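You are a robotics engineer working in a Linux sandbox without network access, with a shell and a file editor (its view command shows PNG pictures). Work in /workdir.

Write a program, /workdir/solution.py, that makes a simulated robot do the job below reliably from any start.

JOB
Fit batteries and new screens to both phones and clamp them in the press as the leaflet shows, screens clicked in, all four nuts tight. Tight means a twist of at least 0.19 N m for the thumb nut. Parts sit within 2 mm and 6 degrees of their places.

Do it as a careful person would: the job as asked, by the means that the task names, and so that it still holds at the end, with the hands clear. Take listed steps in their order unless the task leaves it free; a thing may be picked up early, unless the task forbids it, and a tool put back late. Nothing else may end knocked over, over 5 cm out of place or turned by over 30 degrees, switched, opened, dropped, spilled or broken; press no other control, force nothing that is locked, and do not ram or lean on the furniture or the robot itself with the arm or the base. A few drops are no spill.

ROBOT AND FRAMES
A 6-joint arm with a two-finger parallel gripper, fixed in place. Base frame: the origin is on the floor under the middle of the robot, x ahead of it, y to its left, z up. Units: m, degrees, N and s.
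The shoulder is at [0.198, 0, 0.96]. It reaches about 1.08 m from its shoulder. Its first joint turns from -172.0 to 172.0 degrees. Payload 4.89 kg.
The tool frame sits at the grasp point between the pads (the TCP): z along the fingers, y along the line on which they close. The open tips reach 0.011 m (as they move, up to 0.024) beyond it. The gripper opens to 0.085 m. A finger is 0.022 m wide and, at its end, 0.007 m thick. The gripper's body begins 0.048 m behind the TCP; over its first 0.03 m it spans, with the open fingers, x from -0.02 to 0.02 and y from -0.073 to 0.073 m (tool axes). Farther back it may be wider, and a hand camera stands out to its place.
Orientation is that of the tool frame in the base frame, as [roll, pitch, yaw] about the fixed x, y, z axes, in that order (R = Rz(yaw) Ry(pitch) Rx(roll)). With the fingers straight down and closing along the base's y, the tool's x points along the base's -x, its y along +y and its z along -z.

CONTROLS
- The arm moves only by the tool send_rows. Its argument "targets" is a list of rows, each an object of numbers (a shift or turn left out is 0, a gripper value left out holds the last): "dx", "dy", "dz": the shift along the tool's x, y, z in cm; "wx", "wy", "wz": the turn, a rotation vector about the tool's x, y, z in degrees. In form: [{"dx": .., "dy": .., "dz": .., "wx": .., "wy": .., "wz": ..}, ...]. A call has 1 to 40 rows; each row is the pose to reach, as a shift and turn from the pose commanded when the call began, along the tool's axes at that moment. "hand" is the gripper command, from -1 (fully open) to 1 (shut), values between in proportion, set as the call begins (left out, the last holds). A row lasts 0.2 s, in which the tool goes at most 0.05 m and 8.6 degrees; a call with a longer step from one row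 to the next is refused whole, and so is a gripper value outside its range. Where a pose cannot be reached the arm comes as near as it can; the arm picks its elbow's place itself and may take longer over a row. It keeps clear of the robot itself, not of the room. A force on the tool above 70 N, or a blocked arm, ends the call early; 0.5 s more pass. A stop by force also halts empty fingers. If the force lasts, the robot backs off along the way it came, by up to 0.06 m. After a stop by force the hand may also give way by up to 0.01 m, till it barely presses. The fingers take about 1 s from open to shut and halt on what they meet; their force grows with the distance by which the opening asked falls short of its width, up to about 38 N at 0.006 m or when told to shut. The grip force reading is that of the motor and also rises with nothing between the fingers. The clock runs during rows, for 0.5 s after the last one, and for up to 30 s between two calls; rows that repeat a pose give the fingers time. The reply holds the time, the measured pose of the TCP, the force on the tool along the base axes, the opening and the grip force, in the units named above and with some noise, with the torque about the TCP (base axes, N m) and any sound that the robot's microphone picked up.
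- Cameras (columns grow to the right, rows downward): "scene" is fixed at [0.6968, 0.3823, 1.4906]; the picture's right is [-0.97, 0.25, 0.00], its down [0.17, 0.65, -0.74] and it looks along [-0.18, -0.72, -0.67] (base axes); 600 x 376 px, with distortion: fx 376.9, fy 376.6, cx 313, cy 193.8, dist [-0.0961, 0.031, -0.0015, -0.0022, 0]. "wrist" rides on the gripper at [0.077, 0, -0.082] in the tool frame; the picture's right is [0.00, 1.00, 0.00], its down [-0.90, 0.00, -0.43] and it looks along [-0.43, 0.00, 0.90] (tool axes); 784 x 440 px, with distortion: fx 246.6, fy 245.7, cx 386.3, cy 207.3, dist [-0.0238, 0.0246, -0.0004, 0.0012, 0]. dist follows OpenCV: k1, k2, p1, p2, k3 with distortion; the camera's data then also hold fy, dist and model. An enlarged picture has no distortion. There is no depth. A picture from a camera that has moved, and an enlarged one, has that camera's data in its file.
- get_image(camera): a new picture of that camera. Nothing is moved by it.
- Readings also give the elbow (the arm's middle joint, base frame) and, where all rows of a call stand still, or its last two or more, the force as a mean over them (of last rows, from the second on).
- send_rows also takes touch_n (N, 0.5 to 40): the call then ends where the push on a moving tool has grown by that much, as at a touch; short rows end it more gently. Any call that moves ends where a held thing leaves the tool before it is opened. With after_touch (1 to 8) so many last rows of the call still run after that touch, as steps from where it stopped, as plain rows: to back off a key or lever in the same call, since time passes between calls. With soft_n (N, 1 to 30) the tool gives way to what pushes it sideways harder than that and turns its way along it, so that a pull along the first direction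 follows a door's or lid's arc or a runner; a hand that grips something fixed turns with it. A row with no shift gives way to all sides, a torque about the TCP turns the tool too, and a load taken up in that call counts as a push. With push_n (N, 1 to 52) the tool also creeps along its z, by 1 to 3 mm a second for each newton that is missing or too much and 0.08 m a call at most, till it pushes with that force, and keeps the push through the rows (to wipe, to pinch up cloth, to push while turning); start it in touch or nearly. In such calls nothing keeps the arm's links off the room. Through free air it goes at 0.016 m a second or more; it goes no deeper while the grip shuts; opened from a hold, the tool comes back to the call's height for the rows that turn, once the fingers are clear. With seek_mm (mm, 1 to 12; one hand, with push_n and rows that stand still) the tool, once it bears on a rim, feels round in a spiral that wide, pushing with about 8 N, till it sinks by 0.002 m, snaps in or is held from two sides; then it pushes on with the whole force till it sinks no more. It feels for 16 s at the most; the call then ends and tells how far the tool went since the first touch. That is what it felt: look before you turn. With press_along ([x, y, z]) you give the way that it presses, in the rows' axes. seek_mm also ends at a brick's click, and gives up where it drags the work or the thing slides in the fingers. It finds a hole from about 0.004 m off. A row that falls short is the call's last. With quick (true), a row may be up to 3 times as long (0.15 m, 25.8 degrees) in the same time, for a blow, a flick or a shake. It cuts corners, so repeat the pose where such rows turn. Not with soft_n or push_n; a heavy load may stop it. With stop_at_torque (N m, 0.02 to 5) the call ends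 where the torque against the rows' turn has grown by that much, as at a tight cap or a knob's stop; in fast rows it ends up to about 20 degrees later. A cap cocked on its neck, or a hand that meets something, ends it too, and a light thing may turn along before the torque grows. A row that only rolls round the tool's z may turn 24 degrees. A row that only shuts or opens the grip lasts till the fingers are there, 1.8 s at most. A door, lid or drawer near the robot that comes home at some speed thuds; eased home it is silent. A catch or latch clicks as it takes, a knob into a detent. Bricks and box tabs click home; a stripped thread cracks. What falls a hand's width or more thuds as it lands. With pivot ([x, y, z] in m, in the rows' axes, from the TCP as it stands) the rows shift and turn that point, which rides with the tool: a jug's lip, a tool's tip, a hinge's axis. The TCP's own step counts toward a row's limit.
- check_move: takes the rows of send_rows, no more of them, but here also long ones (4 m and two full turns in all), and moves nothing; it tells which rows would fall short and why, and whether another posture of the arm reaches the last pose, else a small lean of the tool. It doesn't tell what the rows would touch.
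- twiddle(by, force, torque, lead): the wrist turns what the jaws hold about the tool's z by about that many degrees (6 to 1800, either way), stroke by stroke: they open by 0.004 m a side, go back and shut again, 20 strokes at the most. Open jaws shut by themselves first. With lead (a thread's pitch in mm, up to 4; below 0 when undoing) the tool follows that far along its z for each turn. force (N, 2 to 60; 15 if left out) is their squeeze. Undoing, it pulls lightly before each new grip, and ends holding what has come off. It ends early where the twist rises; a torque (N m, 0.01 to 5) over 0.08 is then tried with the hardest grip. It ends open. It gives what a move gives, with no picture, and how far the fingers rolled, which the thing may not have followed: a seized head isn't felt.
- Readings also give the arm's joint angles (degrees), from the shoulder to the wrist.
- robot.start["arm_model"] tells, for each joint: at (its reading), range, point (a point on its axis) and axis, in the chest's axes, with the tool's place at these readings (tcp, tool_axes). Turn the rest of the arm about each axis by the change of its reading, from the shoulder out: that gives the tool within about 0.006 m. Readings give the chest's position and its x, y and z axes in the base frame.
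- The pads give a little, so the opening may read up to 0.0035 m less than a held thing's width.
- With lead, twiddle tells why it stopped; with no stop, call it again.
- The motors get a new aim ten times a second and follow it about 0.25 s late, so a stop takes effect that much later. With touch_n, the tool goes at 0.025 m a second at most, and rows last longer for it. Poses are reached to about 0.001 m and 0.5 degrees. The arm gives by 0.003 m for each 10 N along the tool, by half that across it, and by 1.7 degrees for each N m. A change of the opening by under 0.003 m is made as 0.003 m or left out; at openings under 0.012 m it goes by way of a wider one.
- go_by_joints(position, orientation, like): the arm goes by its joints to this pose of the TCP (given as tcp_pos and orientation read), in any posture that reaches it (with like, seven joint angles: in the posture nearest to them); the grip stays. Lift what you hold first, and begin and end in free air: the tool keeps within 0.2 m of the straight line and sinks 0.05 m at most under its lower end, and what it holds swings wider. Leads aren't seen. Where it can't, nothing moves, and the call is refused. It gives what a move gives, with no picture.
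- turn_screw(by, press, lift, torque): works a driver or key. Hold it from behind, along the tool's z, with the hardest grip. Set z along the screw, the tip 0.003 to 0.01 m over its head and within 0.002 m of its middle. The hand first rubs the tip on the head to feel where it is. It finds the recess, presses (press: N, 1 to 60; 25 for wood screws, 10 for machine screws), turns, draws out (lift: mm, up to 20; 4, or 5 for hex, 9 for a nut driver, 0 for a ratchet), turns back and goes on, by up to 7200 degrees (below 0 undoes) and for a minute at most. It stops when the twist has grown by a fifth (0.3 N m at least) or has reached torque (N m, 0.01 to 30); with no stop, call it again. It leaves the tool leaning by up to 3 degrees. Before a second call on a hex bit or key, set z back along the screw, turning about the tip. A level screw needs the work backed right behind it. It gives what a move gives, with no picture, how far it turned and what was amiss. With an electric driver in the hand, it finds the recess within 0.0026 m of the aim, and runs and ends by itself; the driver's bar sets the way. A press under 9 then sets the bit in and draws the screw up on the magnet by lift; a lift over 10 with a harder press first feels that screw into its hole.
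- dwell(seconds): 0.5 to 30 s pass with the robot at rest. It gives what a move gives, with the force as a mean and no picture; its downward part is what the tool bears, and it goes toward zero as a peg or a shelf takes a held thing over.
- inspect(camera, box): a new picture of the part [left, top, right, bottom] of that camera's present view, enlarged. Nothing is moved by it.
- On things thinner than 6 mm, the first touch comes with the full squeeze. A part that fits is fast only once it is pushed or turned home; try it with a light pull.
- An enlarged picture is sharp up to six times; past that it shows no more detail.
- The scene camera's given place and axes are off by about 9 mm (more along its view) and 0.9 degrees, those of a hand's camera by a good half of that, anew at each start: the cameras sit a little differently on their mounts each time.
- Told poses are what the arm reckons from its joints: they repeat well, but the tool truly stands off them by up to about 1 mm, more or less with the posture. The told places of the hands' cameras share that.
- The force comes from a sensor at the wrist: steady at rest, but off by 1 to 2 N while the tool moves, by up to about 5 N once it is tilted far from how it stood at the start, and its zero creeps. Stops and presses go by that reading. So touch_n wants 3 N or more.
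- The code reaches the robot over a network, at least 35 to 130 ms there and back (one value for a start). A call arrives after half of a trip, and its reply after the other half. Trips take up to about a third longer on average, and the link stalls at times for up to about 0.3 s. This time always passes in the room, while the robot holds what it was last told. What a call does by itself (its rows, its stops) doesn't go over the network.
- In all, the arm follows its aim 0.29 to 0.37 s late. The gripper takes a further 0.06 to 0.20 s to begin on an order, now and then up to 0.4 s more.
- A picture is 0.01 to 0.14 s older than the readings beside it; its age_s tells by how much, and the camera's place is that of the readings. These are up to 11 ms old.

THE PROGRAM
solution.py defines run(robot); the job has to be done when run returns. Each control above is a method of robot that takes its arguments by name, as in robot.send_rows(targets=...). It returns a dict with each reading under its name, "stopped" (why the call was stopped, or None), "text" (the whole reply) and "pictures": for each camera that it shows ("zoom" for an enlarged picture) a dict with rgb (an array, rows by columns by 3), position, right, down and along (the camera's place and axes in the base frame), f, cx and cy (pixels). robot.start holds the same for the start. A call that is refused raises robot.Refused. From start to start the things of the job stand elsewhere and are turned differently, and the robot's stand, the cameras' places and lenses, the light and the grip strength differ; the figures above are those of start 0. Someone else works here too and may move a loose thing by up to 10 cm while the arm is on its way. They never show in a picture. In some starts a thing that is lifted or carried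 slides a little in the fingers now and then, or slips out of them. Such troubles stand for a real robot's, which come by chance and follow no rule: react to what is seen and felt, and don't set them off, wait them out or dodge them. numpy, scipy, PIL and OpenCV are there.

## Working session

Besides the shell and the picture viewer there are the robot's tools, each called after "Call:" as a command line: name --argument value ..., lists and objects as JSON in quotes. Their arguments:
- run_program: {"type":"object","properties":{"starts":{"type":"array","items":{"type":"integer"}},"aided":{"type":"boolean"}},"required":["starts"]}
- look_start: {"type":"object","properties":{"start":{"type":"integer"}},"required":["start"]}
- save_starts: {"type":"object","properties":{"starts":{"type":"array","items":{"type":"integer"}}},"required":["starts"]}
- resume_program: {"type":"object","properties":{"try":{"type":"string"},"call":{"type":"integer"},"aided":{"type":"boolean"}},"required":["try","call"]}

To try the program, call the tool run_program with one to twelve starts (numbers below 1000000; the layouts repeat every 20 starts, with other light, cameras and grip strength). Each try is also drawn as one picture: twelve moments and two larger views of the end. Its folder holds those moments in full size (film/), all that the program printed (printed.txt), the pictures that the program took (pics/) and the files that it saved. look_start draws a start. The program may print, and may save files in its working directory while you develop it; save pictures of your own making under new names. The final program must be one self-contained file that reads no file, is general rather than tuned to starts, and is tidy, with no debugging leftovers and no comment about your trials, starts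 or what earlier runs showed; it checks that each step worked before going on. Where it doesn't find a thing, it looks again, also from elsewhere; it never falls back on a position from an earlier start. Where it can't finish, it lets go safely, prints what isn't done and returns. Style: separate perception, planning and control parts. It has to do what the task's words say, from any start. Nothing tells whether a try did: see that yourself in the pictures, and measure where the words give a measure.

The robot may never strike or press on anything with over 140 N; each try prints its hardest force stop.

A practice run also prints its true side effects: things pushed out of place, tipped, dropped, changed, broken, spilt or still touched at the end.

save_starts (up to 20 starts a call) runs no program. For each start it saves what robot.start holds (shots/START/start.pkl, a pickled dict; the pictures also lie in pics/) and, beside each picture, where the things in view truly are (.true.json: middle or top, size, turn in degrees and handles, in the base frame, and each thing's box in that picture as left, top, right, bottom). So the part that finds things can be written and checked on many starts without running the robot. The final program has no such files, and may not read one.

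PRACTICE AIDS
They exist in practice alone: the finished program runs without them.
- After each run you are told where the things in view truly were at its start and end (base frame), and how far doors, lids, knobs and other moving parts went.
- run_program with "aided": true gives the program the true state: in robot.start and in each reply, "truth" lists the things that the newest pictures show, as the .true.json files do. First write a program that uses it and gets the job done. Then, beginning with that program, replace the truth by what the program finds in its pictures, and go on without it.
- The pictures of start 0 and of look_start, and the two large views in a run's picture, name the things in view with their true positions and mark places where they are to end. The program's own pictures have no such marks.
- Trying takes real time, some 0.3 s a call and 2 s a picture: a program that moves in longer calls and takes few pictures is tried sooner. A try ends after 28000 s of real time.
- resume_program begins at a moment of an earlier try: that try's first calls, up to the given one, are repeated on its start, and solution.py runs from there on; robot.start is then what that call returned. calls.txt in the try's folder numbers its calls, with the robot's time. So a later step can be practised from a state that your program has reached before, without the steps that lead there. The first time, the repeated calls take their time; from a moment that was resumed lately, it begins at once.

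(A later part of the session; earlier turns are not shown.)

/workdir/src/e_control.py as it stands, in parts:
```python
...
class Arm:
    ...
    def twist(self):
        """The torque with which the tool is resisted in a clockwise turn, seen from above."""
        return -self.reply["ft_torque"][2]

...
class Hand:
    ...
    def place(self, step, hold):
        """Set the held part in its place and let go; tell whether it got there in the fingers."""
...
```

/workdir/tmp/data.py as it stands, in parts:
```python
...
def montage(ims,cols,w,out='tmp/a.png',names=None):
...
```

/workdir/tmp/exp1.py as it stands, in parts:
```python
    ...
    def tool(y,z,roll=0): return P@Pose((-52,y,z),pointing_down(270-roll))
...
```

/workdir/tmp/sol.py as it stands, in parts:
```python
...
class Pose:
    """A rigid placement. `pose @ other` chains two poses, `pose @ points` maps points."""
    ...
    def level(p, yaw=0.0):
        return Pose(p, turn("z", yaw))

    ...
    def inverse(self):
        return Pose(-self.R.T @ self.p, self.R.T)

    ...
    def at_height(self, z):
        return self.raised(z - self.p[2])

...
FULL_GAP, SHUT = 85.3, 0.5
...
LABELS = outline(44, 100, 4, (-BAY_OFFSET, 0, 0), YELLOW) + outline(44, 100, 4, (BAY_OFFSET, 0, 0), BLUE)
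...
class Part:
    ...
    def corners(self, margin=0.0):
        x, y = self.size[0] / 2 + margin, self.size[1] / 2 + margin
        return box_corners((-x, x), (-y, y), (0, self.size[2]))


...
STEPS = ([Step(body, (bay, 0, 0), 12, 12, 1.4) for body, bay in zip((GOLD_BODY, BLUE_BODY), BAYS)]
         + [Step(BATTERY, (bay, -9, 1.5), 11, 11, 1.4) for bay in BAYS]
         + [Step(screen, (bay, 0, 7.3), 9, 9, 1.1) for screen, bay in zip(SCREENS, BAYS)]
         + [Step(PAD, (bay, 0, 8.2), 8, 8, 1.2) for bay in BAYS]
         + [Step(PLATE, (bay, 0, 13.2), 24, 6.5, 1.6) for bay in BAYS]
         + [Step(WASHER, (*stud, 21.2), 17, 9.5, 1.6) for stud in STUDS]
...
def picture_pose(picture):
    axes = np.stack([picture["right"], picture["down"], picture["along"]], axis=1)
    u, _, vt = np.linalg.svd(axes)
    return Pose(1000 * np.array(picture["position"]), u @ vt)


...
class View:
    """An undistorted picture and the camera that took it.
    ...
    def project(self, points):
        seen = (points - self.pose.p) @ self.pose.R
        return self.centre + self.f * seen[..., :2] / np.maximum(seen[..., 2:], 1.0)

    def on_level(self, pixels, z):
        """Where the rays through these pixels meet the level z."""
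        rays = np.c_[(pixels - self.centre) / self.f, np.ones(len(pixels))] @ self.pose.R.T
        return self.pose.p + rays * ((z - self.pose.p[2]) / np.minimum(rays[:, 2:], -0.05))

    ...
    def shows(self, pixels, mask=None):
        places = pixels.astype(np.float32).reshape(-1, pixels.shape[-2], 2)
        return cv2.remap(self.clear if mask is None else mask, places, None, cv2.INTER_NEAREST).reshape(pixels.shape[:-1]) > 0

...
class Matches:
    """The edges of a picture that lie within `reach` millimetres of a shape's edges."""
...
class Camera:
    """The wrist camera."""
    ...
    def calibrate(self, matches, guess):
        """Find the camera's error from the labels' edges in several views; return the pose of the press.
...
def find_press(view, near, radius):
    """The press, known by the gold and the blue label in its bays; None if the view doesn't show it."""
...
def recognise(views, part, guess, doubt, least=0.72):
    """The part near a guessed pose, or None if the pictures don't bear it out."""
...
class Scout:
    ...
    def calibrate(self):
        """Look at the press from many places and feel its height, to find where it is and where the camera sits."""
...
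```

View /workdir/runs/036_start305/film.png

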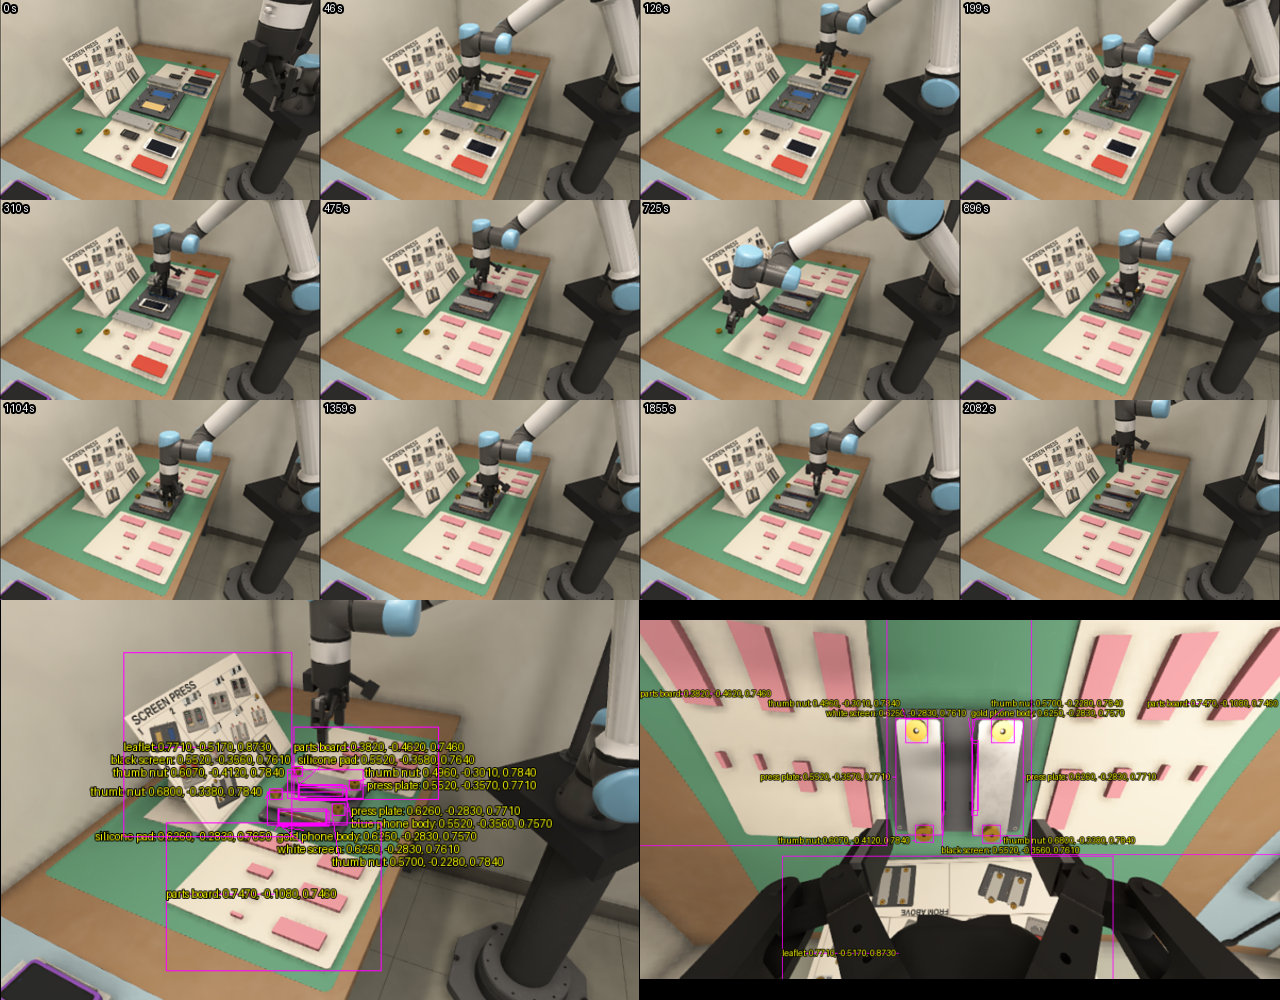

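```bash
cd /workdir && ls runs/036_start305/pics | head -8; ls runs/036_start305/pics | wc -l; cat runs/036_start305/pics/$(ls runs/036_start305/pics | grep json | sed -n 5p); echo; sed -n 1,60p tmp/data.py
```

```text
000_scene.json
000_scene.png
000_wrist.json
000_wrist.png
001_zoom.json
001_zoom.png
004_zoom.json
004_zoom.png
260
{"position": [0.5342, -0.2618, 1.082], "right": [0.7039, 0.7103, 0.0026], "down": [0.3472, -0.3473, 0.8712], "along": [0.6196, -0.6123, -0.491], "f": 246.9, "cx": 389.3, "cy": 208.9, "age_s": 0.026}
import sys,pickle,glob,time,os; sys.path.insert(0,'/workdir/tmp')
from sol import *
np.set_printoptions(precision=2,suppress=True,linewidth=220)
class Run:
    def __init__(s,d):
        s.d=d; x=pickle.load(open(d+'/log.pkl','rb')); s.x=x; s.log=x['log']; s.error=x['error']; s.press=Pose(*x['press']) if x['press'] else None
        s.files=sorted(glob.glob(d+'/pics/*_zoom.png'),key=lambda f:int(os.path.basename(f).split('_')[0])); assert len(s.files)==len(s.log),(len(s.files),len(s.log))
    def idx(s,tag): return [i for i,l in enumerate(s.log) if l['tag'].startswith(tag) and l['camera']=='wrist']
    def view(s,i,error=None):
        l=s.log[i]; pic=dict(l['picture'],rgb=cv2.imread(s.files[i])[...,::-1])
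        return View(pic,s.error if error is None else error,Pose(*l['tool']),l['gap'])
def montage(ims,cols,w,out='tmp/a.png',names=None):
    o=[]
    for k,im in enumerate(ims):
        im=cv2.resize(np.ascontiguousarray(im[...,::-1]).clip(0,255).astype(np.uint8),(w,int(im.shape[0]*w/im.shape[1])),interpolation=cv2.INTER_AREA)
        if names: cv2.putText(im,str(names[k]),(3,12),0,0.42,(0,0,0),3); cv2.putText(im,str(names[k]),(3,12),0,0.42,(0,255,255),1)
        o.append(im)
    h=max(i.shape[0] for i in o); o=[np.pad(i,((0,h-i.shape[0]),(0,0),(0,0))) for i in o]
    while len(o)%cols: o.append(o[0]*0)
    cv2.imwrite(out,np.vstack([np.hstack(o[i:i+cols]) for i in range(0,len(o),cols)]))
def flat(v,pose,hx,hy,z,res):
    xs=np.arange(-hx,hx,res); ys=np.arange(hy,-hy,-res); X,Y=np.meshgrid(xs,ys)
    return sample(v.rgb,v.project(pose@np.dstack([X,Y,0*X+z])))
def tpose(t):
    c=1000*np.array(t['centre']); s=1000*np.array(t['size']); return Pose.level(c-(0,0,s[2]/2),t['yaw']),s
NAME={'gold phone body':GOLD_BODY,'blue phone body':BLUE_BODY,'slim battery':BATTERY,'white screen':WHITE_SCREEN,'black screen':BLACK_SCREEN,'silicone pad':PAD,'press plate':PLATE,'washer':WASHER,'thumb nut':NUT}
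def draw(v,seen):
    im=v.rgb.clip(0,255).astype(np.uint8).copy()
    for s in seen:
        for q in v.project(s.pose@s.part.edges.points): cv2.circle(im,tuple(q.round().astype(int).tolist()),1,(255,0,255),-1)
    return im
```

```bash
cd /workdir && cat > tmp/audit.py <<'E'
# offline look at the pictures of an un-hooked run: where each part lay against its place when it was inspected
import sys,json; sys.path.insert(0,'/workdir/tmp')
from data import *
def load(f):
    p=json.load(open(f[:-4]+'.json')); p={k:(np.array(v) if isinstance(v,list) else v) for k,v in p.items()}
    p['rgb']=cv2.imread(f)[...,::-1]; return p
MOUNT=Pose((77,0,-82),np.stack([(0,1,0),(-0.902,0,-0.431),(-0.431,0,0.902)],axis=1))
def audit(d):
    fs=sorted(glob.glob(d+'/pics/*_zoom.png'),key=lambda f:int(os.path.basename(f).split('_')[0]))[1:]
    call=lambda f:int(os.path.basename(f).split('_')[0])
    V=lambda f,e=np.zeros(9),g=FULL_GAP:(lambda p:View(p,e,picture_pose(p)@MOUNT.inverse(),g))(load(f))
    v=V(fs[0]); c=v.on_level(np.array([[392,220.]]),750)[0]
    P=find_press(v,c,450); P=Pose.level(P.p,P.yaw).at_height(754)
    ms=[]
    for f in fs[2:13]:
        v=V(f); s=find_press(v,P.p,130)
        if s: ms.append(Matches(v,LABELS,s,1.0))
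    cam=Camera.__new__(Camera); cam.error=np.zeros(9); P=cam.calibrate(ms,P)
    out={}
    for f in fs[13:]:
        p=load(f); tool=P.inverse()@picture_pose(p)@MOUNT.inverse()
        for k,st in enumerate(STEPS[:10]):
            seat=P@Pose(st.place)
            if abs(tool.p[0]-st.place[0])<15 and 20<tool.p[1]<90 and 80<tool.p[2]<190:
                v=V(f,cam.error); 
                if not v.shows(v.project(seat@st.part.corners())).mean()>0.6: continue
                s=recognise([v],st.part,seat,(2,2,.5,.5,.5,2),least=0.62)
                if s: out.setdefault(k,[]).append((call(f),(seat.inverse()@s.pose).twist()[[0,1,5]].round(1)))
    print(d[5:],' | '.join(STEPS[k].part.name[:5]+' '+' '.join(f'#{c}{t}' for c,t in v) for k,v in sorted(out.items()) if k in KS))
KS=range(10) if len(sys.argv)<3 else eval(sys.argv[2])
for d in sorted(glob.glob(f'runs/{sys.argv[1]}*')): audit(d)
E
python3 tmp/audit.py 036 "(4,5,6,7)" 2>&1 | tail
```

```text
036_start300 white #221[ 0.2  0.4 -0. ] | black #258[0.  0.1 1. ] | pad #293[ 0.3 -0.3 -0.1] | pad #322[-0.7 -0.3  0. ]
036_start301 white #210[-0.2 -0.2  0. ] | black #249[ 0.3 -0.3  0. ] | pad #287[-0.1 -0.4  0.4] | pad #316[ 0.5 -0.9 -0.1]
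036_start302 white #214[-0.3 -0.5 -0.1] | black #255[-0.4  0.1  0.2] | pad #289[-0.1 -0.8  0.3] | pad #318[-0.  -0.5  0. ]
036_start303 white #221[-0.3  0.3 -0.2] | black #256[ 0.5  0.4 -0.1] | pad #290[ 0.3 -0.5 -0.3] | pad #319[-0.4  0.4 -0.1]
036_start304 white #229[ 0.1  0.2 -0. ] | black #267[-0.   0.4 -0.6] | pad #303[0.3 0.6 0. ] | pad #332[0.5 0.  0.1]
036_start305 white #214[-0.  -0.3 -0.2] | black #251[-0.5 -0.7 -0.2] | pad #289[-0.7 -0.1 -0.3] | pad #318[ 0.   0.9 -0. ]
```

Call:
run_program --starts '[306,307,308,309,310,311,312]'

```text
start 306: the program ran to its end; ended at 2151 s after 1279 calls; force stops 0; side effects: none; picture: runs/037_start306/film.png
truly, at the start (base frame, m): gold phone body middle [0.586, -0.105, 0.756], turned -135.0 degrees; slim battery middle [0.739, -0.15, 0.755], turned -135.0 degrees; silicone pad middle [0.711, 0.018, 0.755], turned -135.0 degrees; press plate middle [0.708, -0.23, 0.757], turned -135.0 degrees; washer middle [0.768, -0.094, 0.754], turned -135.0 degrees; washer middle [0.804, -0.059, 0.754], turned -135.0 degrees; blue phone body middle [0.37, -0.337, 0.756], turned -137.0 degrees; slim battery middle [0.408, -0.493, 0.755], turned -137.0 degrees; silicone pad middle [0.241, -0.457, 0.755], turned -137.0 degrees; press plate middle [0.489, -0.466, 0.757], turned -137.0 degrees; washer middle [0.35, -0.519, 0.754], turned -137.0 degrees; washer middle [0.314, -0.553, 0.754], turned -137.0 degrees; white screen middle [0.648, -0.044, 0.754], turned -135.0 degrees; thumb nut middle [0.826, -0.178, 0.752], turned 81.0 degrees; thumb nut middle [0.848, 0.087, 0.747], turned 126.0 degrees; black screen middle [0.306, -0.397, 0.754], turned -137.0 degrees
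truly, at the end (base frame, m): gold phone body middle [0.59, -0.248, 0.757], turned -135.0 degrees; press plate middle [0.59, -0.249, 0.771], turned -135.0 degrees; blue phone body middle [0.517, -0.321, 0.757], turned -135.0 degrees; press plate middle [0.517, -0.321, 0.771], turned -135.0 degrees; washer middle [0.572, -0.376, 0.776], turned -139.0 degrees; white screen middle [0.59, -0.248, 0.761], turned -135.0 degrees; thumb nut middle [0.535, -0.192, 0.784], turned -12.0 degrees; thumb nut middle [0.571, -0.376, 0.784], turned 11.0 degrees; black screen middle [0.517, -0.321, 0.761], turned -135.0 degrees; thumb nut middle [0.645, -0.303, 0.785], turned 119.0 degrees; thumb nut middle [0.461, -0.266, 0.784], turned 47.0 degrees; parts board middle [0.715, -0.111, 0.746], turned -135.0 degrees; parts board middle [0.37, -0.467, 0.746], turned -137.0 degrees; leaflet middle [0.772, -0.482, 0.873], turned -136.0 degrees

start 307: the program ran to its end; ended at 2212 s after 1263 calls; force stops 0; side effects: none; picture: runs/037_start307/film.png
truly, at the start (base frame, m): gold phone body middle [0.613, -0.061, 0.756], turned -139.0 degrees; slim battery middle [0.763, -0.116, 0.755], turned -139.0 degrees; silicone pad middle [0.746, 0.054, 0.755], turned -139.0 degrees; press plate middle [0.727, -0.194, 0.757], turned -139.0 degrees; blue phone body middle [0.366, -0.314, 0.756], turned -135.0 degrees; slim battery middle [0.408, -0.469, 0.755], turned -135.0 degrees; silicone pad middle [0.24, -0.438, 0.755], turned -135.0 degrees; press plate middle [0.488, -0.439, 0.757], turned -135.0 degrees; washer middle [0.352, -0.496, 0.754], turned -135.0 degrees; washer middle [0.316, -0.532, 0.754], turned -135.0 degrees; white screen middle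 [0.679, -0.004, 0.754], turned -139.0 degrees; thumb nut middle [0.684, -0.314, 0.747], turned -96.0 degrees; thumb nut middle [0.867, 0.119, 0.747], turned -31.0 degrees; black screen middle [0.303, -0.376, 0.754], turned -135.0 degrees; thumb nut middle [0.15, -0.582, 0.747], turned -68.0 degrees; thumb nut middle [0.203, -0.528, 0.747], turned 86.0 degrees
truly, at the end (base frame, m): gold phone body middle [0.59, -0.248, 0.757], turned -135.0 degrees; press plate middle [0.59, -0.248, 0.771], turned -135.0 degrees; blue phone body middle [0.516, -0.321, 0.757], turned -135.0 degrees; press plate middle [0.516, -0.322, 0.771], turned -135.0 degrees; washer middle [0.571, -0.376, 0.776], turned 12.0 degrees; white screen middle [0.59, -0.248, 0.761], turned -135.0 degrees; thumb nut middle [0.535, -0.192, 0.784], turned -151.0 degrees; thumb nut middle [0.645, -0.303, 0.784], turned -106.0 degrees; black screen middle [0.516, -0.321, 0.761], turned -135.0 degrees; thumb nut middle [0.571, -0.376, 0.785], turned -67.0 degrees; thumb nut middle [0.461, -0.266, 0.785], turned 37.0 degrees; parts board middle [0.37, -0.443, 0.746], turned -135.0 degrees; parts board middle [0.741, -0.076, 0.746], turned -139.0 degrees; leaflet middle [0.682, -0.563, 0.873], turned -132.0 degrees

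start 308: the program ran to its end; ended at 2060 s after 1221 calls; force stops 0; side effects: none; picture: runs/037_start308/film.png
truly, at the start (base frame, m): gold phone body middle [0.491, -0.159, 0.756], turned -144.0 degrees; slim battery middle [0.636, -0.227, 0.755], turned -144.0 degrees; silicone pad middle [0.634, -0.056, 0.755], turned -144.0 degrees; press plate middle [0.593, -0.301, 0.757], turned -144.0 degrees; washer middle [0.673, -0.176, 0.754], turned -144.0 degrees; washer middle [0.714, -0.147, 0.754], turned -144.0 degrees; blue phone body middle [0.271, -0.443, 0.756], turned -140.0 degrees; slim battery middle [0.3, -0.601, 0.755], turned -140.0 degrees; silicone pad middle [0.135, -0.555, 0.755], turned -140.0 degrees; press plate middle [0.382, -0.578, 0.757], turned -140.0 degrees; washer middle [0.241, -0.624, 0.754], turned -140.0 degrees; washer middle [0.202, -0.656, 0.754], turned -140.0 degrees; white screen middle [0.563, -0.107, 0.754], turned -144.0 degrees; thumb nut middle [0.746, -0.011, 0.747], turned -23.0 degrees; thumb nut middle [0.694, -0.22, 0.752], turned 121.0 degrees; black screen middle [0.203, -0.499, 0.754], turned -140.0 degrees
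truly, at the end (base frame, m): gold phone body middle [0.484, -0.354, 0.757], turned -135.0 degrees; press plate middle [0.484, -0.355, 0.771], turned -135.0 degrees; blue phone body middle [0.41, -0.428, 0.757], turned -135.0 degrees; press plate middle [0.41, -0.427, 0.771], turned -135.0 degrees; washer middle [0.465, -0.483, 0.776], turned -146.0 degrees; white screen middle [0.484, -0.354, 0.761], turned -135.0 degrees; thumb nut middle [0.465, -0.482, 0.784], turned -82.0 degrees; thumb nut middle [0.429, -0.298, 0.784], turned 34.0 degrees; black screen middle [0.41, -0.428, 0.761], turned -135.0 degrees; thumb nut middle [0.355, -0.372, 0.784], turned 159.0 degrees; thumb nut middle [0.539, -0.409, 0.784], turned -11.0 degrees; parts board middle [0.263, -0.573, 0.746], turned -140.0 degrees; parts board middle [0.618, -0.185, 0.746], turned -144.0 degrees; leaflet middle [0.7, -0.585, 0.873], turned -137.0 degrees

start 309: the program ran to its end; ended at 2008 s after 1128 calls; force stops 0; side effects: none; picture: runs/037_start309/film.png
truly, at the start (base frame, m): gold phone body middle [0.597, -0.245, 0.756], turned -133.0 degrees; slim battery middle [0.753, -0.283, 0.755], turned -133.0 degrees; silicone pad middle [0.716, -0.116, 0.755], turned -133.0 degrees; press plate middle [0.726, -0.364, 0.757], turned -133.0 degrees; washer middle [0.779, -0.225, 0.754], turned -133.0 degrees; washer middle [0.813, -0.188, 0.754], turned -133.0 degrees; blue phone body middle [0.339, -0.444, 0.756], turned -134.0 degrees; slim battery middle [0.384, -0.598, 0.755], turned -134.0 degrees; silicone pad middle [0.216, -0.57, 0.755], turned -134.0 degrees; press plate middle [0.464, -0.566, 0.757], turned -134.0 degrees; white screen middle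 [0.657, -0.181, 0.754], turned -133.0 degrees; thumb nut middle [0.697, -0.503, 0.747], turned -168.0 degrees; thumb nut middle [0.81, -0.015, 0.747], turned 124.0 degrees; black screen middle [0.277, -0.507, 0.754], turned -134.0 degrees; thumb nut middle [0.37, -0.845, 0.747], turned 53.0 degrees; thumb nut middle [0.468, -0.735, 0.747], turned 5.0 degrees
truly, at the end (base frame, m): gold phone body middle [0.59, -0.389, 0.757], turned -135.0 degrees; press plate middle [0.591, -0.389, 0.771], turned -135.0 degrees; blue phone body middle [0.517, -0.463, 0.757], turned -135.0 degrees; silicone pad middle [0.517, -0.462, 0.765], turned -135.0 degrees; press plate middle [0.517, -0.462, 0.771], turned -135.0 degrees; washer middle [0.572, -0.518, 0.776], turned -134.0 degrees; white screen middle [0.59, -0.389, 0.761], turned -135.0 degrees; thumb nut middle [0.535, -0.334, 0.784], turned 117.0 degrees; thumb nut middle [0.571, -0.518, 0.784], turned 54.0 degrees; black screen middle [0.517, -0.463, 0.761], turned -135.0 degrees; thumb nut middle [0.461, -0.407, 0.785], turned -16.0 degrees; thumb nut middle [0.645, -0.444, 0.784], turned -76.0 degrees; parts board middle [0.727, -0.245, 0.746], turned -133.0 degrees; parts board middle [0.345, -0.573, 0.746], turned -134.0 degrees; leaflet middle [0.71, -0.716, 0.873], turned -141.0 degrees

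start 310: the program ran to its end; ended at 2137 s after 1229 calls; force stops 0; side effects: none; picture: runs/037_start310/film.png
truly, at the start (base frame, m): gold phone body middle [0.617, -0.02, 0.756], turned -139.0 degrees; slim battery middle [0.767, -0.075, 0.755], turned -139.0 degrees; silicone pad middle [0.75, 0.095, 0.755], turned -139.0 degrees; press plate middle [0.73, -0.153, 0.757], turned -139.0 degrees; washer middle [0.8, -0.021, 0.754], turned -139.0 degrees; washer middle [0.838, 0.011, 0.754], turned -139.0 degrees; blue phone body middle [0.32, -0.318, 0.756], turned -131.0 degrees; slim battery middle [0.375, -0.469, 0.755], turned -131.0 degrees; silicone pad middle [0.205, -0.451, 0.755], turned -131.0 degrees; press plate middle [0.452, -0.433, 0.757], turned -131.0 degrees; washer middle [0.32, -0.501, 0.754], turned -131.0 degrees; washer middle [0.288, -0.539, 0.754], turned -131.0 degrees; white screen middle [0.684, 0.037, 0.754], turned -139.0 degrees; thumb nut middle [0.886, -0.116, 0.752], turned -151.0 degrees; thumb nut middle [0.848, -0.152, 0.752], turned -5.0 degrees; black screen middle [0.262, -0.385, 0.754], turned -131.0 degrees
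truly, at the end (base frame, m): gold phone body middle [0.59, -0.248, 0.757], turned -135.0 degrees; silicone pad middle [0.589, -0.248, 0.765], turned -135.0 degrees; press plate middle [0.59, -0.247, 0.771], turned -135.0 degrees; blue phone body middle [0.516, -0.321, 0.757], turned -135.0 degrees; silicone pad middle [0.516, -0.321, 0.765], turned -135.0 degrees; press plate middle [0.516, -0.321, 0.771], turned -135.0 degrees; washer middle [0.571, -0.376, 0.776], turned -126.0 degrees; white screen middle [0.59, -0.248, 0.761], turned -135.0 degrees; thumb nut middle [0.645, -0.303, 0.785], turned -153.0 degrees; thumb nut middle [0.535, -0.192, 0.785], turned -11.0 degrees; black screen middle [0.516, -0.321, 0.761], turned -135.0 degrees; thumb nut middle [0.461, -0.266, 0.785], turned -107.0 degrees; thumb nut middle [0.571, -0.376, 0.785], turned 72.0 degrees; parts board middle [0.334, -0.447, 0.746], turned -131.0 degrees; leaflet middle [0.815, -0.438, 0.873], turned -142.0 degrees; parts board middle [0.745, -0.035, 0.746], turned -139.0 degrees

start 311: the program ran to its end; ended at 2270 s after 1299 calls; force stops 0; side effects: none; picture: runs/037_start311/film.png
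truly, at the start (base frame, m): gold phone body middle [0.632, -0.027, 0.756], turned -141.0 degrees; slim battery middle [0.781, -0.087, 0.755], turned -141.0 degrees; silicone pad middle [0.769, 0.084, 0.755], turned -141.0 degrees; press plate middle [0.743, -0.163, 0.757], turned -141.0 degrees; washer middle [0.815, -0.033, 0.754], turned -141.0 degrees; washer middle [0.854, -0.002, 0.754], turned -141.0 degrees; blue phone body middle [0.351, -0.28, 0.756], turned -136.0 degrees; slim battery middle [0.393, -0.435, 0.755], turned -136.0 degrees; silicone pad middle [0.225, -0.403, 0.755], turned -136.0 degrees; press plate middle [0.474, -0.405, 0.757], turned -136.0 degrees; washer middle [0.336, -0.462, 0.754], turned -136.0 degrees; washer middle [0.301, -0.497, 0.754], turned -136.0 degrees; white screen middle [0.701, 0.028, 0.754], turned -141.0 degrees; thumb nut middle [0.852, -0.14, 0.752], turned 107.0 degrees; thumb nut middle [0.841, 0.134, 0.747], turned -9.0 degrees; black screen middle [0.288, -0.341, 0.754], turned -136.0 degrees
truly, at the end (base frame, m): gold phone body middle [0.625, -0.212, 0.757], turned -135.0 degrees; silicone pad middle [0.624, -0.212, 0.765], turned -135.0 degrees; press plate middle [0.625, -0.213, 0.771], turned -135.0 degrees; blue phone body middle [0.552, -0.286, 0.757], turned -135.0 degrees; silicone pad middle [0.551, -0.286, 0.765], turned -135.0 degrees; press plate middle [0.551, -0.286, 0.771], turned -135.0 degrees; washer middle [0.607, -0.341, 0.776], turned -138.0 degrees; white screen middle [0.625, -0.212, 0.761], turned -135.0 degrees; thumb nut middle [0.57, -0.157, 0.784], turned 39.0 degrees; thumb nut middle [0.607, -0.341, 0.784], turned -84.0 degrees; black screen middle [0.552, -0.286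, 0.761], turned -135.0 degrees; thumb nut middle [0.496, -0.231, 0.784], turned -48.0 degrees; thumb nut middle [0.68, -0.267, 0.785], turned -79.0 degrees; parts board middle [0.761, -0.046, 0.746], turned -141.0 degrees; parts board middle [0.355, -0.409, 0.746], turned -136.0 degrees; leaflet middle [0.74, -0.534, 0.873], turned -138.0 degrees

start 312: the program ran to its end; ended at 2132 s after 1224 calls; force stops 0; side effects: none; picture: runs/037_start312/film.png
truly, at the start (base frame, m): gold phone body middle [0.43, -0.151, 0.756], turned -133.0 degrees; slim battery middle [0.586, -0.19, 0.755], turned -133.0 degrees; silicone pad middle [0.55, -0.022, 0.755], turned -133.0 degrees; press plate middle [0.558, -0.271, 0.757], turned -133.0 degrees; washer middle [0.612, -0.132, 0.754], turned -133.0 degrees; washer middle [0.646, -0.095, 0.754], turned -133.0 degrees; blue phone body middle [0.218, -0.401, 0.756], turned -141.0 degrees; slim battery middle [0.245, -0.559, 0.755], turned -141.0 degrees; silicone pad middle [0.081, -0.511, 0.755], turned -141.0 degrees; press plate middle [0.328, -0.537, 0.757], turned -141.0 degrees; washer middle [0.186, -0.581, 0.754], turned -141.0 degrees; washer middle [0.147, -0.612, 0.754], turned -141.0 degrees; white screen middle [0.49, -0.087, 0.754], turned -133.0 degrees; thumb nut middle [0.729, -0.173, 0.752], turned 53.0 degrees; thumb nut middle [0.601, 0.072, 0.747], turned 27.0 degrees; black screen middle [0.15, -0.456, 0.754], turned -141.0 degrees
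truly, at the end (base frame, m): gold phone body middle [0.448, -0.319, 0.757], turned -135.0 degrees; silicone pad middle [0.449, -0.319, 0.765], turned -135.0 degrees; press plate middle [0.449, -0.319, 0.771], turned -135.0 degrees; blue phone body middle [0.375, -0.392, 0.757], turned -135.0 degrees; silicone pad middle [0.375, -0.392, 0.765], turned -135.0 degrees; press plate middle [0.375, -0.393, 0.771], turned -135.0 degrees; washer middle [0.43, -0.447, 0.776], turned -148.0 degrees; white screen middle [0.448, -0.319, 0.761], turned -135.0 degrees; thumb nut middle [0.393, -0.263, 0.784], turned -21.0 degrees; thumb nut middle [0.43, -0.447, 0.785], turned 28.0 degrees; black screen middle [0.375, -0.392, 0.761], turned -135.0 degrees; thumb nut middle [0.503, -0.373, 0.784], turned -52.0 degrees; thumb nut middle [0.32, -0.337, 0.785], turned -38.0 degrees; parts board middle [0.559, -0.152, 0.746], turned -133.0 degrees; parts board middle [0.209, -0.53, 0.746], turned -141.0 degrees; leaflet middle [0.639, -0.594, 0.873], turned -134.0 degrees
```

```bash
cd /workdir && md5sum solution.py tmp/final_a.py runs/037_start306/solution.py && for r in runs/037_start*; do echo "== $r: printed: [$(cat $r/printed.txt)]"; done; python3 tmp/audit.py 037 2>&1 | cut -c1-420; python3 tmp/audit.py 036 "(0,1,2,3)" | cut -c1-300
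```

```text
ef80734277bb381d6c59afda4ef40edf  solution.py
ef80734277bb381d6c59afda4ef40edf  tmp/final_a.py
ef80734277bb381d6c59afda4ef40edf  runs/037_start306/solution.py
== runs/037_start306: printed: []
== runs/037_start307: printed: []
== runs/037_start308: printed: []
== runs/037_start309: printed: []
== runs/037_start310: printed: []
== runs/037_start311: printed: []
== runs/037_start312: printed: []
037_start306 gold  #87[ 0.4  0.1 -0. ] | blue  #119[ 0.2  0.3 -0. ] | batte #149[-0.3  0.2 -0.3] | batte #180[-0.1  0.4 -0.2] | white #210[ 0.   0.1 -0. ] | black #246[0.1 0.3 0.4] | pad #282[1.1 0.3 0.3] | pad #311[ 0.3 -0.3  0. ] | plate #340[0.1 0.7 0. ] | plate #368[ 0.1  0.4 -0.1]
037_start307 gold  #87[-0.2  0.1  0.1] | blue  #119[-0.2 -0.1 -0.4] | batte #152[-0.1 -0.2 -0.1] | batte #185[ 0.1 -0.4  0.1] | white #214[-0.   0.  -0.3] | black #252[-0.1  0.  -0.1] | pad #289[0.2 0.4 0.1] | pad #318[ 0.2 -0.8  0.1] | plate #347[ 0.3 -0.5 -0.3] | plate #375[0.9 0.  0. ]
037_start308 gold  #87[ 0.   0.3 -0. ] | blue  #119[-0.   0.1  0.4] | batte #150[-0.   1.4  1.7] #164[0.1 1.  0.2] | batte #194[-0.   0.1 -0.2] | white #224[-0.2  0.4 -0.1] | black #258[ 0.1 -0.3 -0. ] | pad #294[-0.3 -0.1  0.2] | pad #323[ 0.3 -0.1  0.3] | plate #351[-0.1  0.1 -0.1] | plate #380[-0.   0.1 -0.2]
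037_start309 gold  #88[-0.5  0.1 -0.1] | blue  #120[ 0.4 -0.1 -0. ] | batte #153[-0.1 -0.1 -0. ] | batte #183[-0.7 -0.  -0.4] | white #213[-0.6  0.3 -0.1] | black #252[-0.4  0.1  0.2] | pad #287[ 0.1 -0.  -0.6] | pad #316[-0.4 -0.1  0.3] | plate #344[-0.4  0.4 -0.1] | plate #373[-0.  -0.2  0. ]
037_start310 gold  #87[0.  0.  0.3] | blue  #119[-0.2  0.5 -0.2] | batte #150[0.7 0.1 0.7] | batte #180[-0.2  0.5 -0.5] | white #210[ 0.1  0.1 -0.2] | black #246[-0.  -0.1  0.1] | pad #283[ 0.5 -0.3 -0.2] | pad #311[-0.2 -0.7  0.2] | plate #340[-0.3 -0.1 -0.1] | plate #369[ 0.1 -0.4  0.1]
037_start311 gold  #89[-0.4  0.   0. ] | blue  #121[ 0.1 -0.3  0.1] | batte #151[-0.  -2.1  0.6] #161[ 0.  -0.5  0.4] #175[-0.2  1.  -0.3] | batte #203[-0.2 -0.2  0. ] | white #233[-0.3  0.2 -0.3] | black #268[ 0.1  0.2 -0. ] | pad #305[-0.2 -0.8 -0.2] | pad #334[ 0.4 -0.7 -0.2] | plate #362[ 0.3  0.4 -0.3] | plate #391[ 0.6 -0.  -0.3]
037_start312 gold  #87[-0.1 -0.   0. ] | blue  #119[ 0.4 -0.7 -0.1] | batte #150[ 0.1 -0.2 -0.4] | batte #181[ 0.3 -0.6 -0.4] | white #210[0.4 0.1 0. ] | black #247[-0.1 -0.7  0. ] | pad #284[0.1 0.3 0.2] | pad #313[ 0.5 -0.3 -0.2] | plate #342[ 0.6  0.7 -0.2] | plate #370[ 0.   0.9 -0.3]
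036_start300 gold  #87[0.5 0.3 0.1] | blue  #119[-0.1  0.  -0.2] | batte #149[-0.1  0.1 -0.2] #163[ 0.1  0.9 -0. ] | batte #191[-0.2  0.3  0.2]
036_start301 gold  #87[ 0.2 -0.  -0.2] | blue  #119[-0.2  0.1 -0.1] | batte #150[ 0.  -0.3 -0.3] | batte #180[0.1 0.3 0.3]
036_start302 gold  #87[ 0.3  0.1 -0. ] | blue  #119[-0.6 -0.3  0.1] | batte #152[-0.4  0.3 -0.3] | batte #185[-0.8  0.4  0. ]
036_start303 gold  #87[-0.2  0.5 -0.2] | blue  #119[ 0.1 -0.3 -0.3] | batte #149[-0.1  0.1  0.2] | batte #178[-0.4 -0.3 -0.3] #192[0.2 1.1 0. ]
036_start304 gold  #87[ 0.1 -0.4  0.2] | blue  #120[-0.2  0.6  0.1] | batte #153[0.3 0.1 0.1] #167[-0.2  0.5 -0.1] | batte #199[ 0.6 -0.  -0.2]
036_start305 gold  #87[-0.1 -0.1 -0.1] | blue  #119[-0.2  0.2  0.1] | batte #152[-0.  -0.3 -0.2] | batte #184[-0.1 -0.1  0.2]
```

View /workdir/runs/037_start307/film.png

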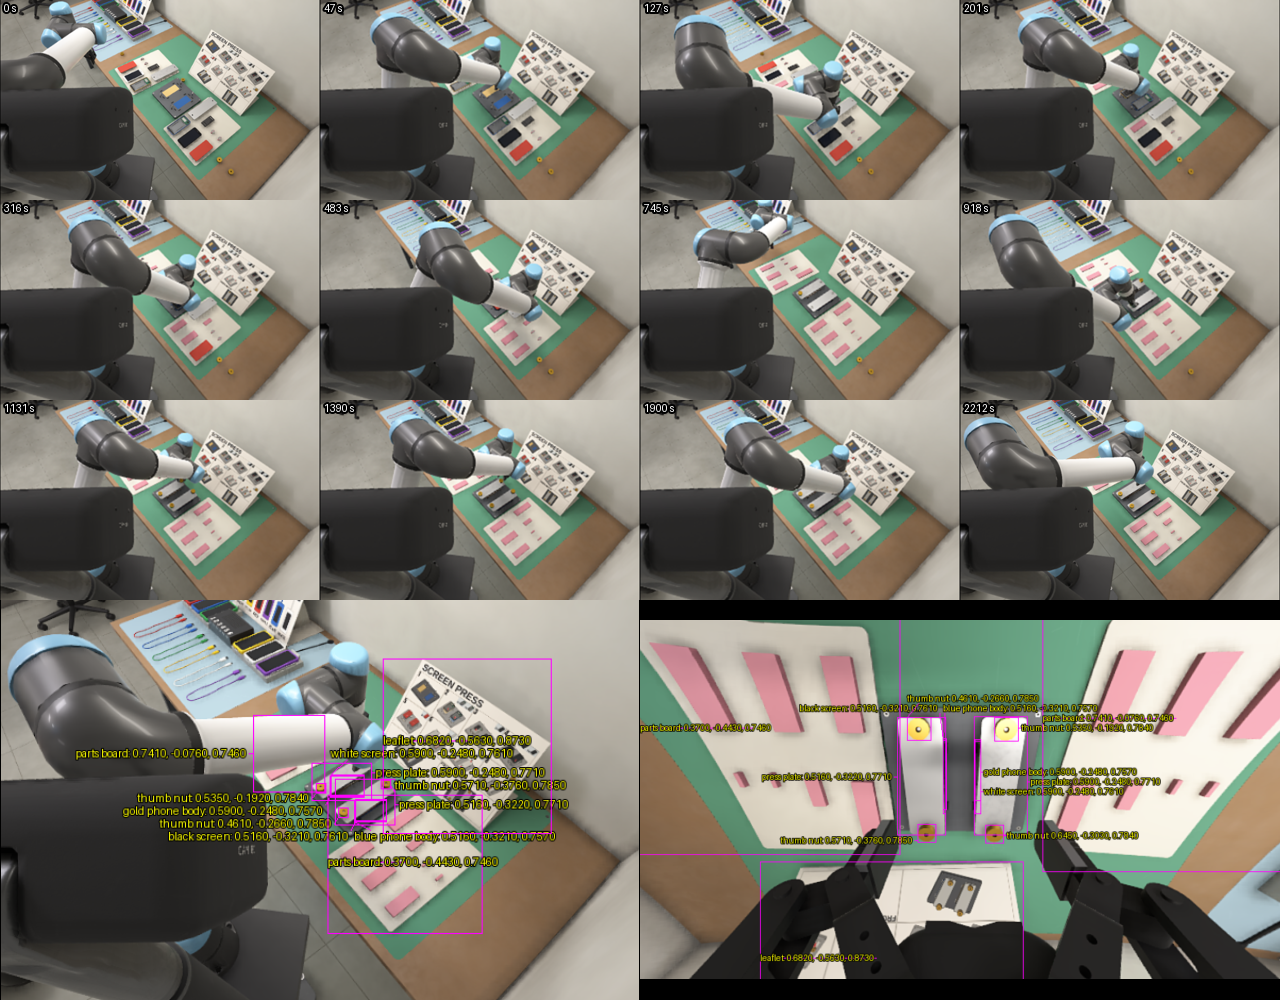

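```bash
cd /workdir && cat > tmp/trips.py <<'E'
# for un-hooked runs: the pictures in order, as low close-ups away from the press (T), over the press (p) or high (.)
import sys,json; sys.path.insert(0,'/workdir/tmp')
from data import *
exec(open('tmp/audit.py').read().split('def audit')[0].split('from data import *')[1])
for d in sorted(glob.glob('runs/03[67]_*')):
    fs=sorted(glob.glob(d+'/pics/*_zoom.png'),key=lambda f:int(os.path.basename(f).split('_')[0]))[1:]
    call=lambda f:int(os.path.basename(f).split('_')[0])
    p=load(fs[0]); v=View(p,np.zeros(9),picture_pose(p)@MOUNT.inverse()); P=find_press(v,v.on_level(np.array([[392,220.]]),750)[0],450); P=Pose.level(P.p,P.yaw).at_height(754)
    s=''; marks=[]
    for f in fs[19:]:
        j=json.load(open(f[:-4]+'.json')); t=P.inverse()@picture_pose(j)@MOUNT.inverse()
        over=abs(t.p[0])<110 and abs(t.p[1])<140
        c='H' if t.p[2]>200 else ('m' if t.p[2]<72 else 'i') if over else 'T' if t.p[2]<60 else '.'
        s+=c; marks.append(call(f))
    import re
    groups=[(marks[m.start()],m.group()) for m in re.finditer(r'[^im]*[im]+',s)]
    print(d[5:],len(groups),' '.join(g if g in('..TTmi',) and 0 else ('ok' if g=='..TTmi' else f'#{c}:{g}') for c,g in groups))
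E
python3 tmp/trips.py
```

```text
036_start300 18 ok ok #127:..TTmii ok ok ok ok ok ok ok #387:.TTTmi #416:..TTm #439:...TTmi #477:..TTm #500:...TTmi #537:..TTm #565:...TTmi #608:..TTm
036_start301 18 ok ok ok ok ok ok ok ok ok ok ok #410:..TTm #433:...TTmi #471:..TTm #494:...TTmi #534:..TTmm #567:...TTmi #605:..TTm
036_start302 18 ok ok ok ok ok ok ok ok ok ok #384:TTTTmi #415:TTTTm #438:.TTTTmi #478:.TTTm #501:..mmmmi #542:.TTTm #566:..TTTmi #613:.TTTm
036_start303 18 ok ok ok #157:..TTmii ok ok ok ok ok ok #384:.TTTmi #413:.TTTm #435:..TTTmi #474:.TTTm #496:..mmmmi #535:..TTm #558:...TTmi #595:..TTm
036_start304 18 ok ok #128:..TTmii ok ok ok ok ok ok ok #398:.TTTmi #429:.TTTm #452:..TTTmi #493:.TTTm #517:..TTTmi #556:.TTTm #580:..TTTmi #621:.TTTi
036_start305 18 ok ok ok #160:.TTTmi ok ok ok ok ok ok #384:TTTTmi #415:.TTTm #439:..TTTmi #480:TTTTm #504:..TTTmi #549:.TTTm #572:..TTTmi #613:.TTTm
037_start306 18 ok ok ok ok ok ok ok ok ok ok ok #405:.TTTm #428:..TTTmi #466:.TTTm #489:...TTmi #529:..TTm #557:...TTmi #594:..TTm
037_start307 19 ok ok ok #160:.TTTmi ok ok ok ok ok ok #383:.TTTmi #414:TTTTm #439:..TTTmi #480:TTTTm #504:..mmmmi #549:.TT....i #575:H.TTTm #602:..TTT....TTmi #666:.TTTm
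037_start308 19 ok ok #127:..TTmii ok ok ok ok ok ok ok #387:.TTTmi #417:.TTTm #439:..TTTmi #475:.TTTm #497:...TTmi #533:..TTm #561:...TTi #586:...TTmi #619:..TTm
037_start309 18 ok ok ok ok ok ok ok ok ok ok #381:.TTTmi #411:.TTTm #434:..TTTmi #472:.TTTm #495:...TTmi #537:..TTm #560:...TTmi #604:..TTm
037_start310 22 ok ok ok ok ok ok ok ok ok ok #377:.TTTmi #409:.TTTm #433:..TTTmi #474:.TTTm #498:...TTmi #539:..TTm #564:..TTTmi #606:..TT....Ti #660:.m #667:TTi #686:.i #693:TTm
037_start311 20 ok ok #129:..TTmiii ok ok ok ok ok ok ok ok #425:..TTm #445:...TTmi #480:..TTm #500:...TTmi #537:..T....TTi #571:...TTmi #606:Hii #614:.i #619:H..TTm
037_start312 18 ok ok ok ok ok ok ok ok ok ok #379:TTTTmi #410:.TTTm #433:..TTTmi #473:.TTTm #496:...TTmi #535:..TTm #558:...TTmi #597:..TTm
```

```bash
cd /workdir && cat > tmp/mont2.py <<'E'
import sys; sys.path.insert(0,'/workdir/tmp')
from data import *
out=sys.argv[1]; ims=[];names=[]
for spec in sys.argv[2:]:
    r,lo,hi=spec.split(':')
    for f in sorted(glob.glob(f'runs/037_start{r}/pics/*_zoom.png'),key=lambda f:int(os.path.basename(f).split('_')[0])):
        c=int(os.path.basename(f).split('_')[0])
        if int(lo)<=c<=int(hi): ims.append(cv2.imread(f)[...,::-1]); names.append(f'{r} #{c}')
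montage(ims,6,250,out,names); print(len(ims))
E
python3 tmp/mont2.py tmp/a.png 307:549:665 308:561:600; python3 tmp/mont2.py tmp/b.png 310:606:712 311:537:640
```

```text
38
49
```

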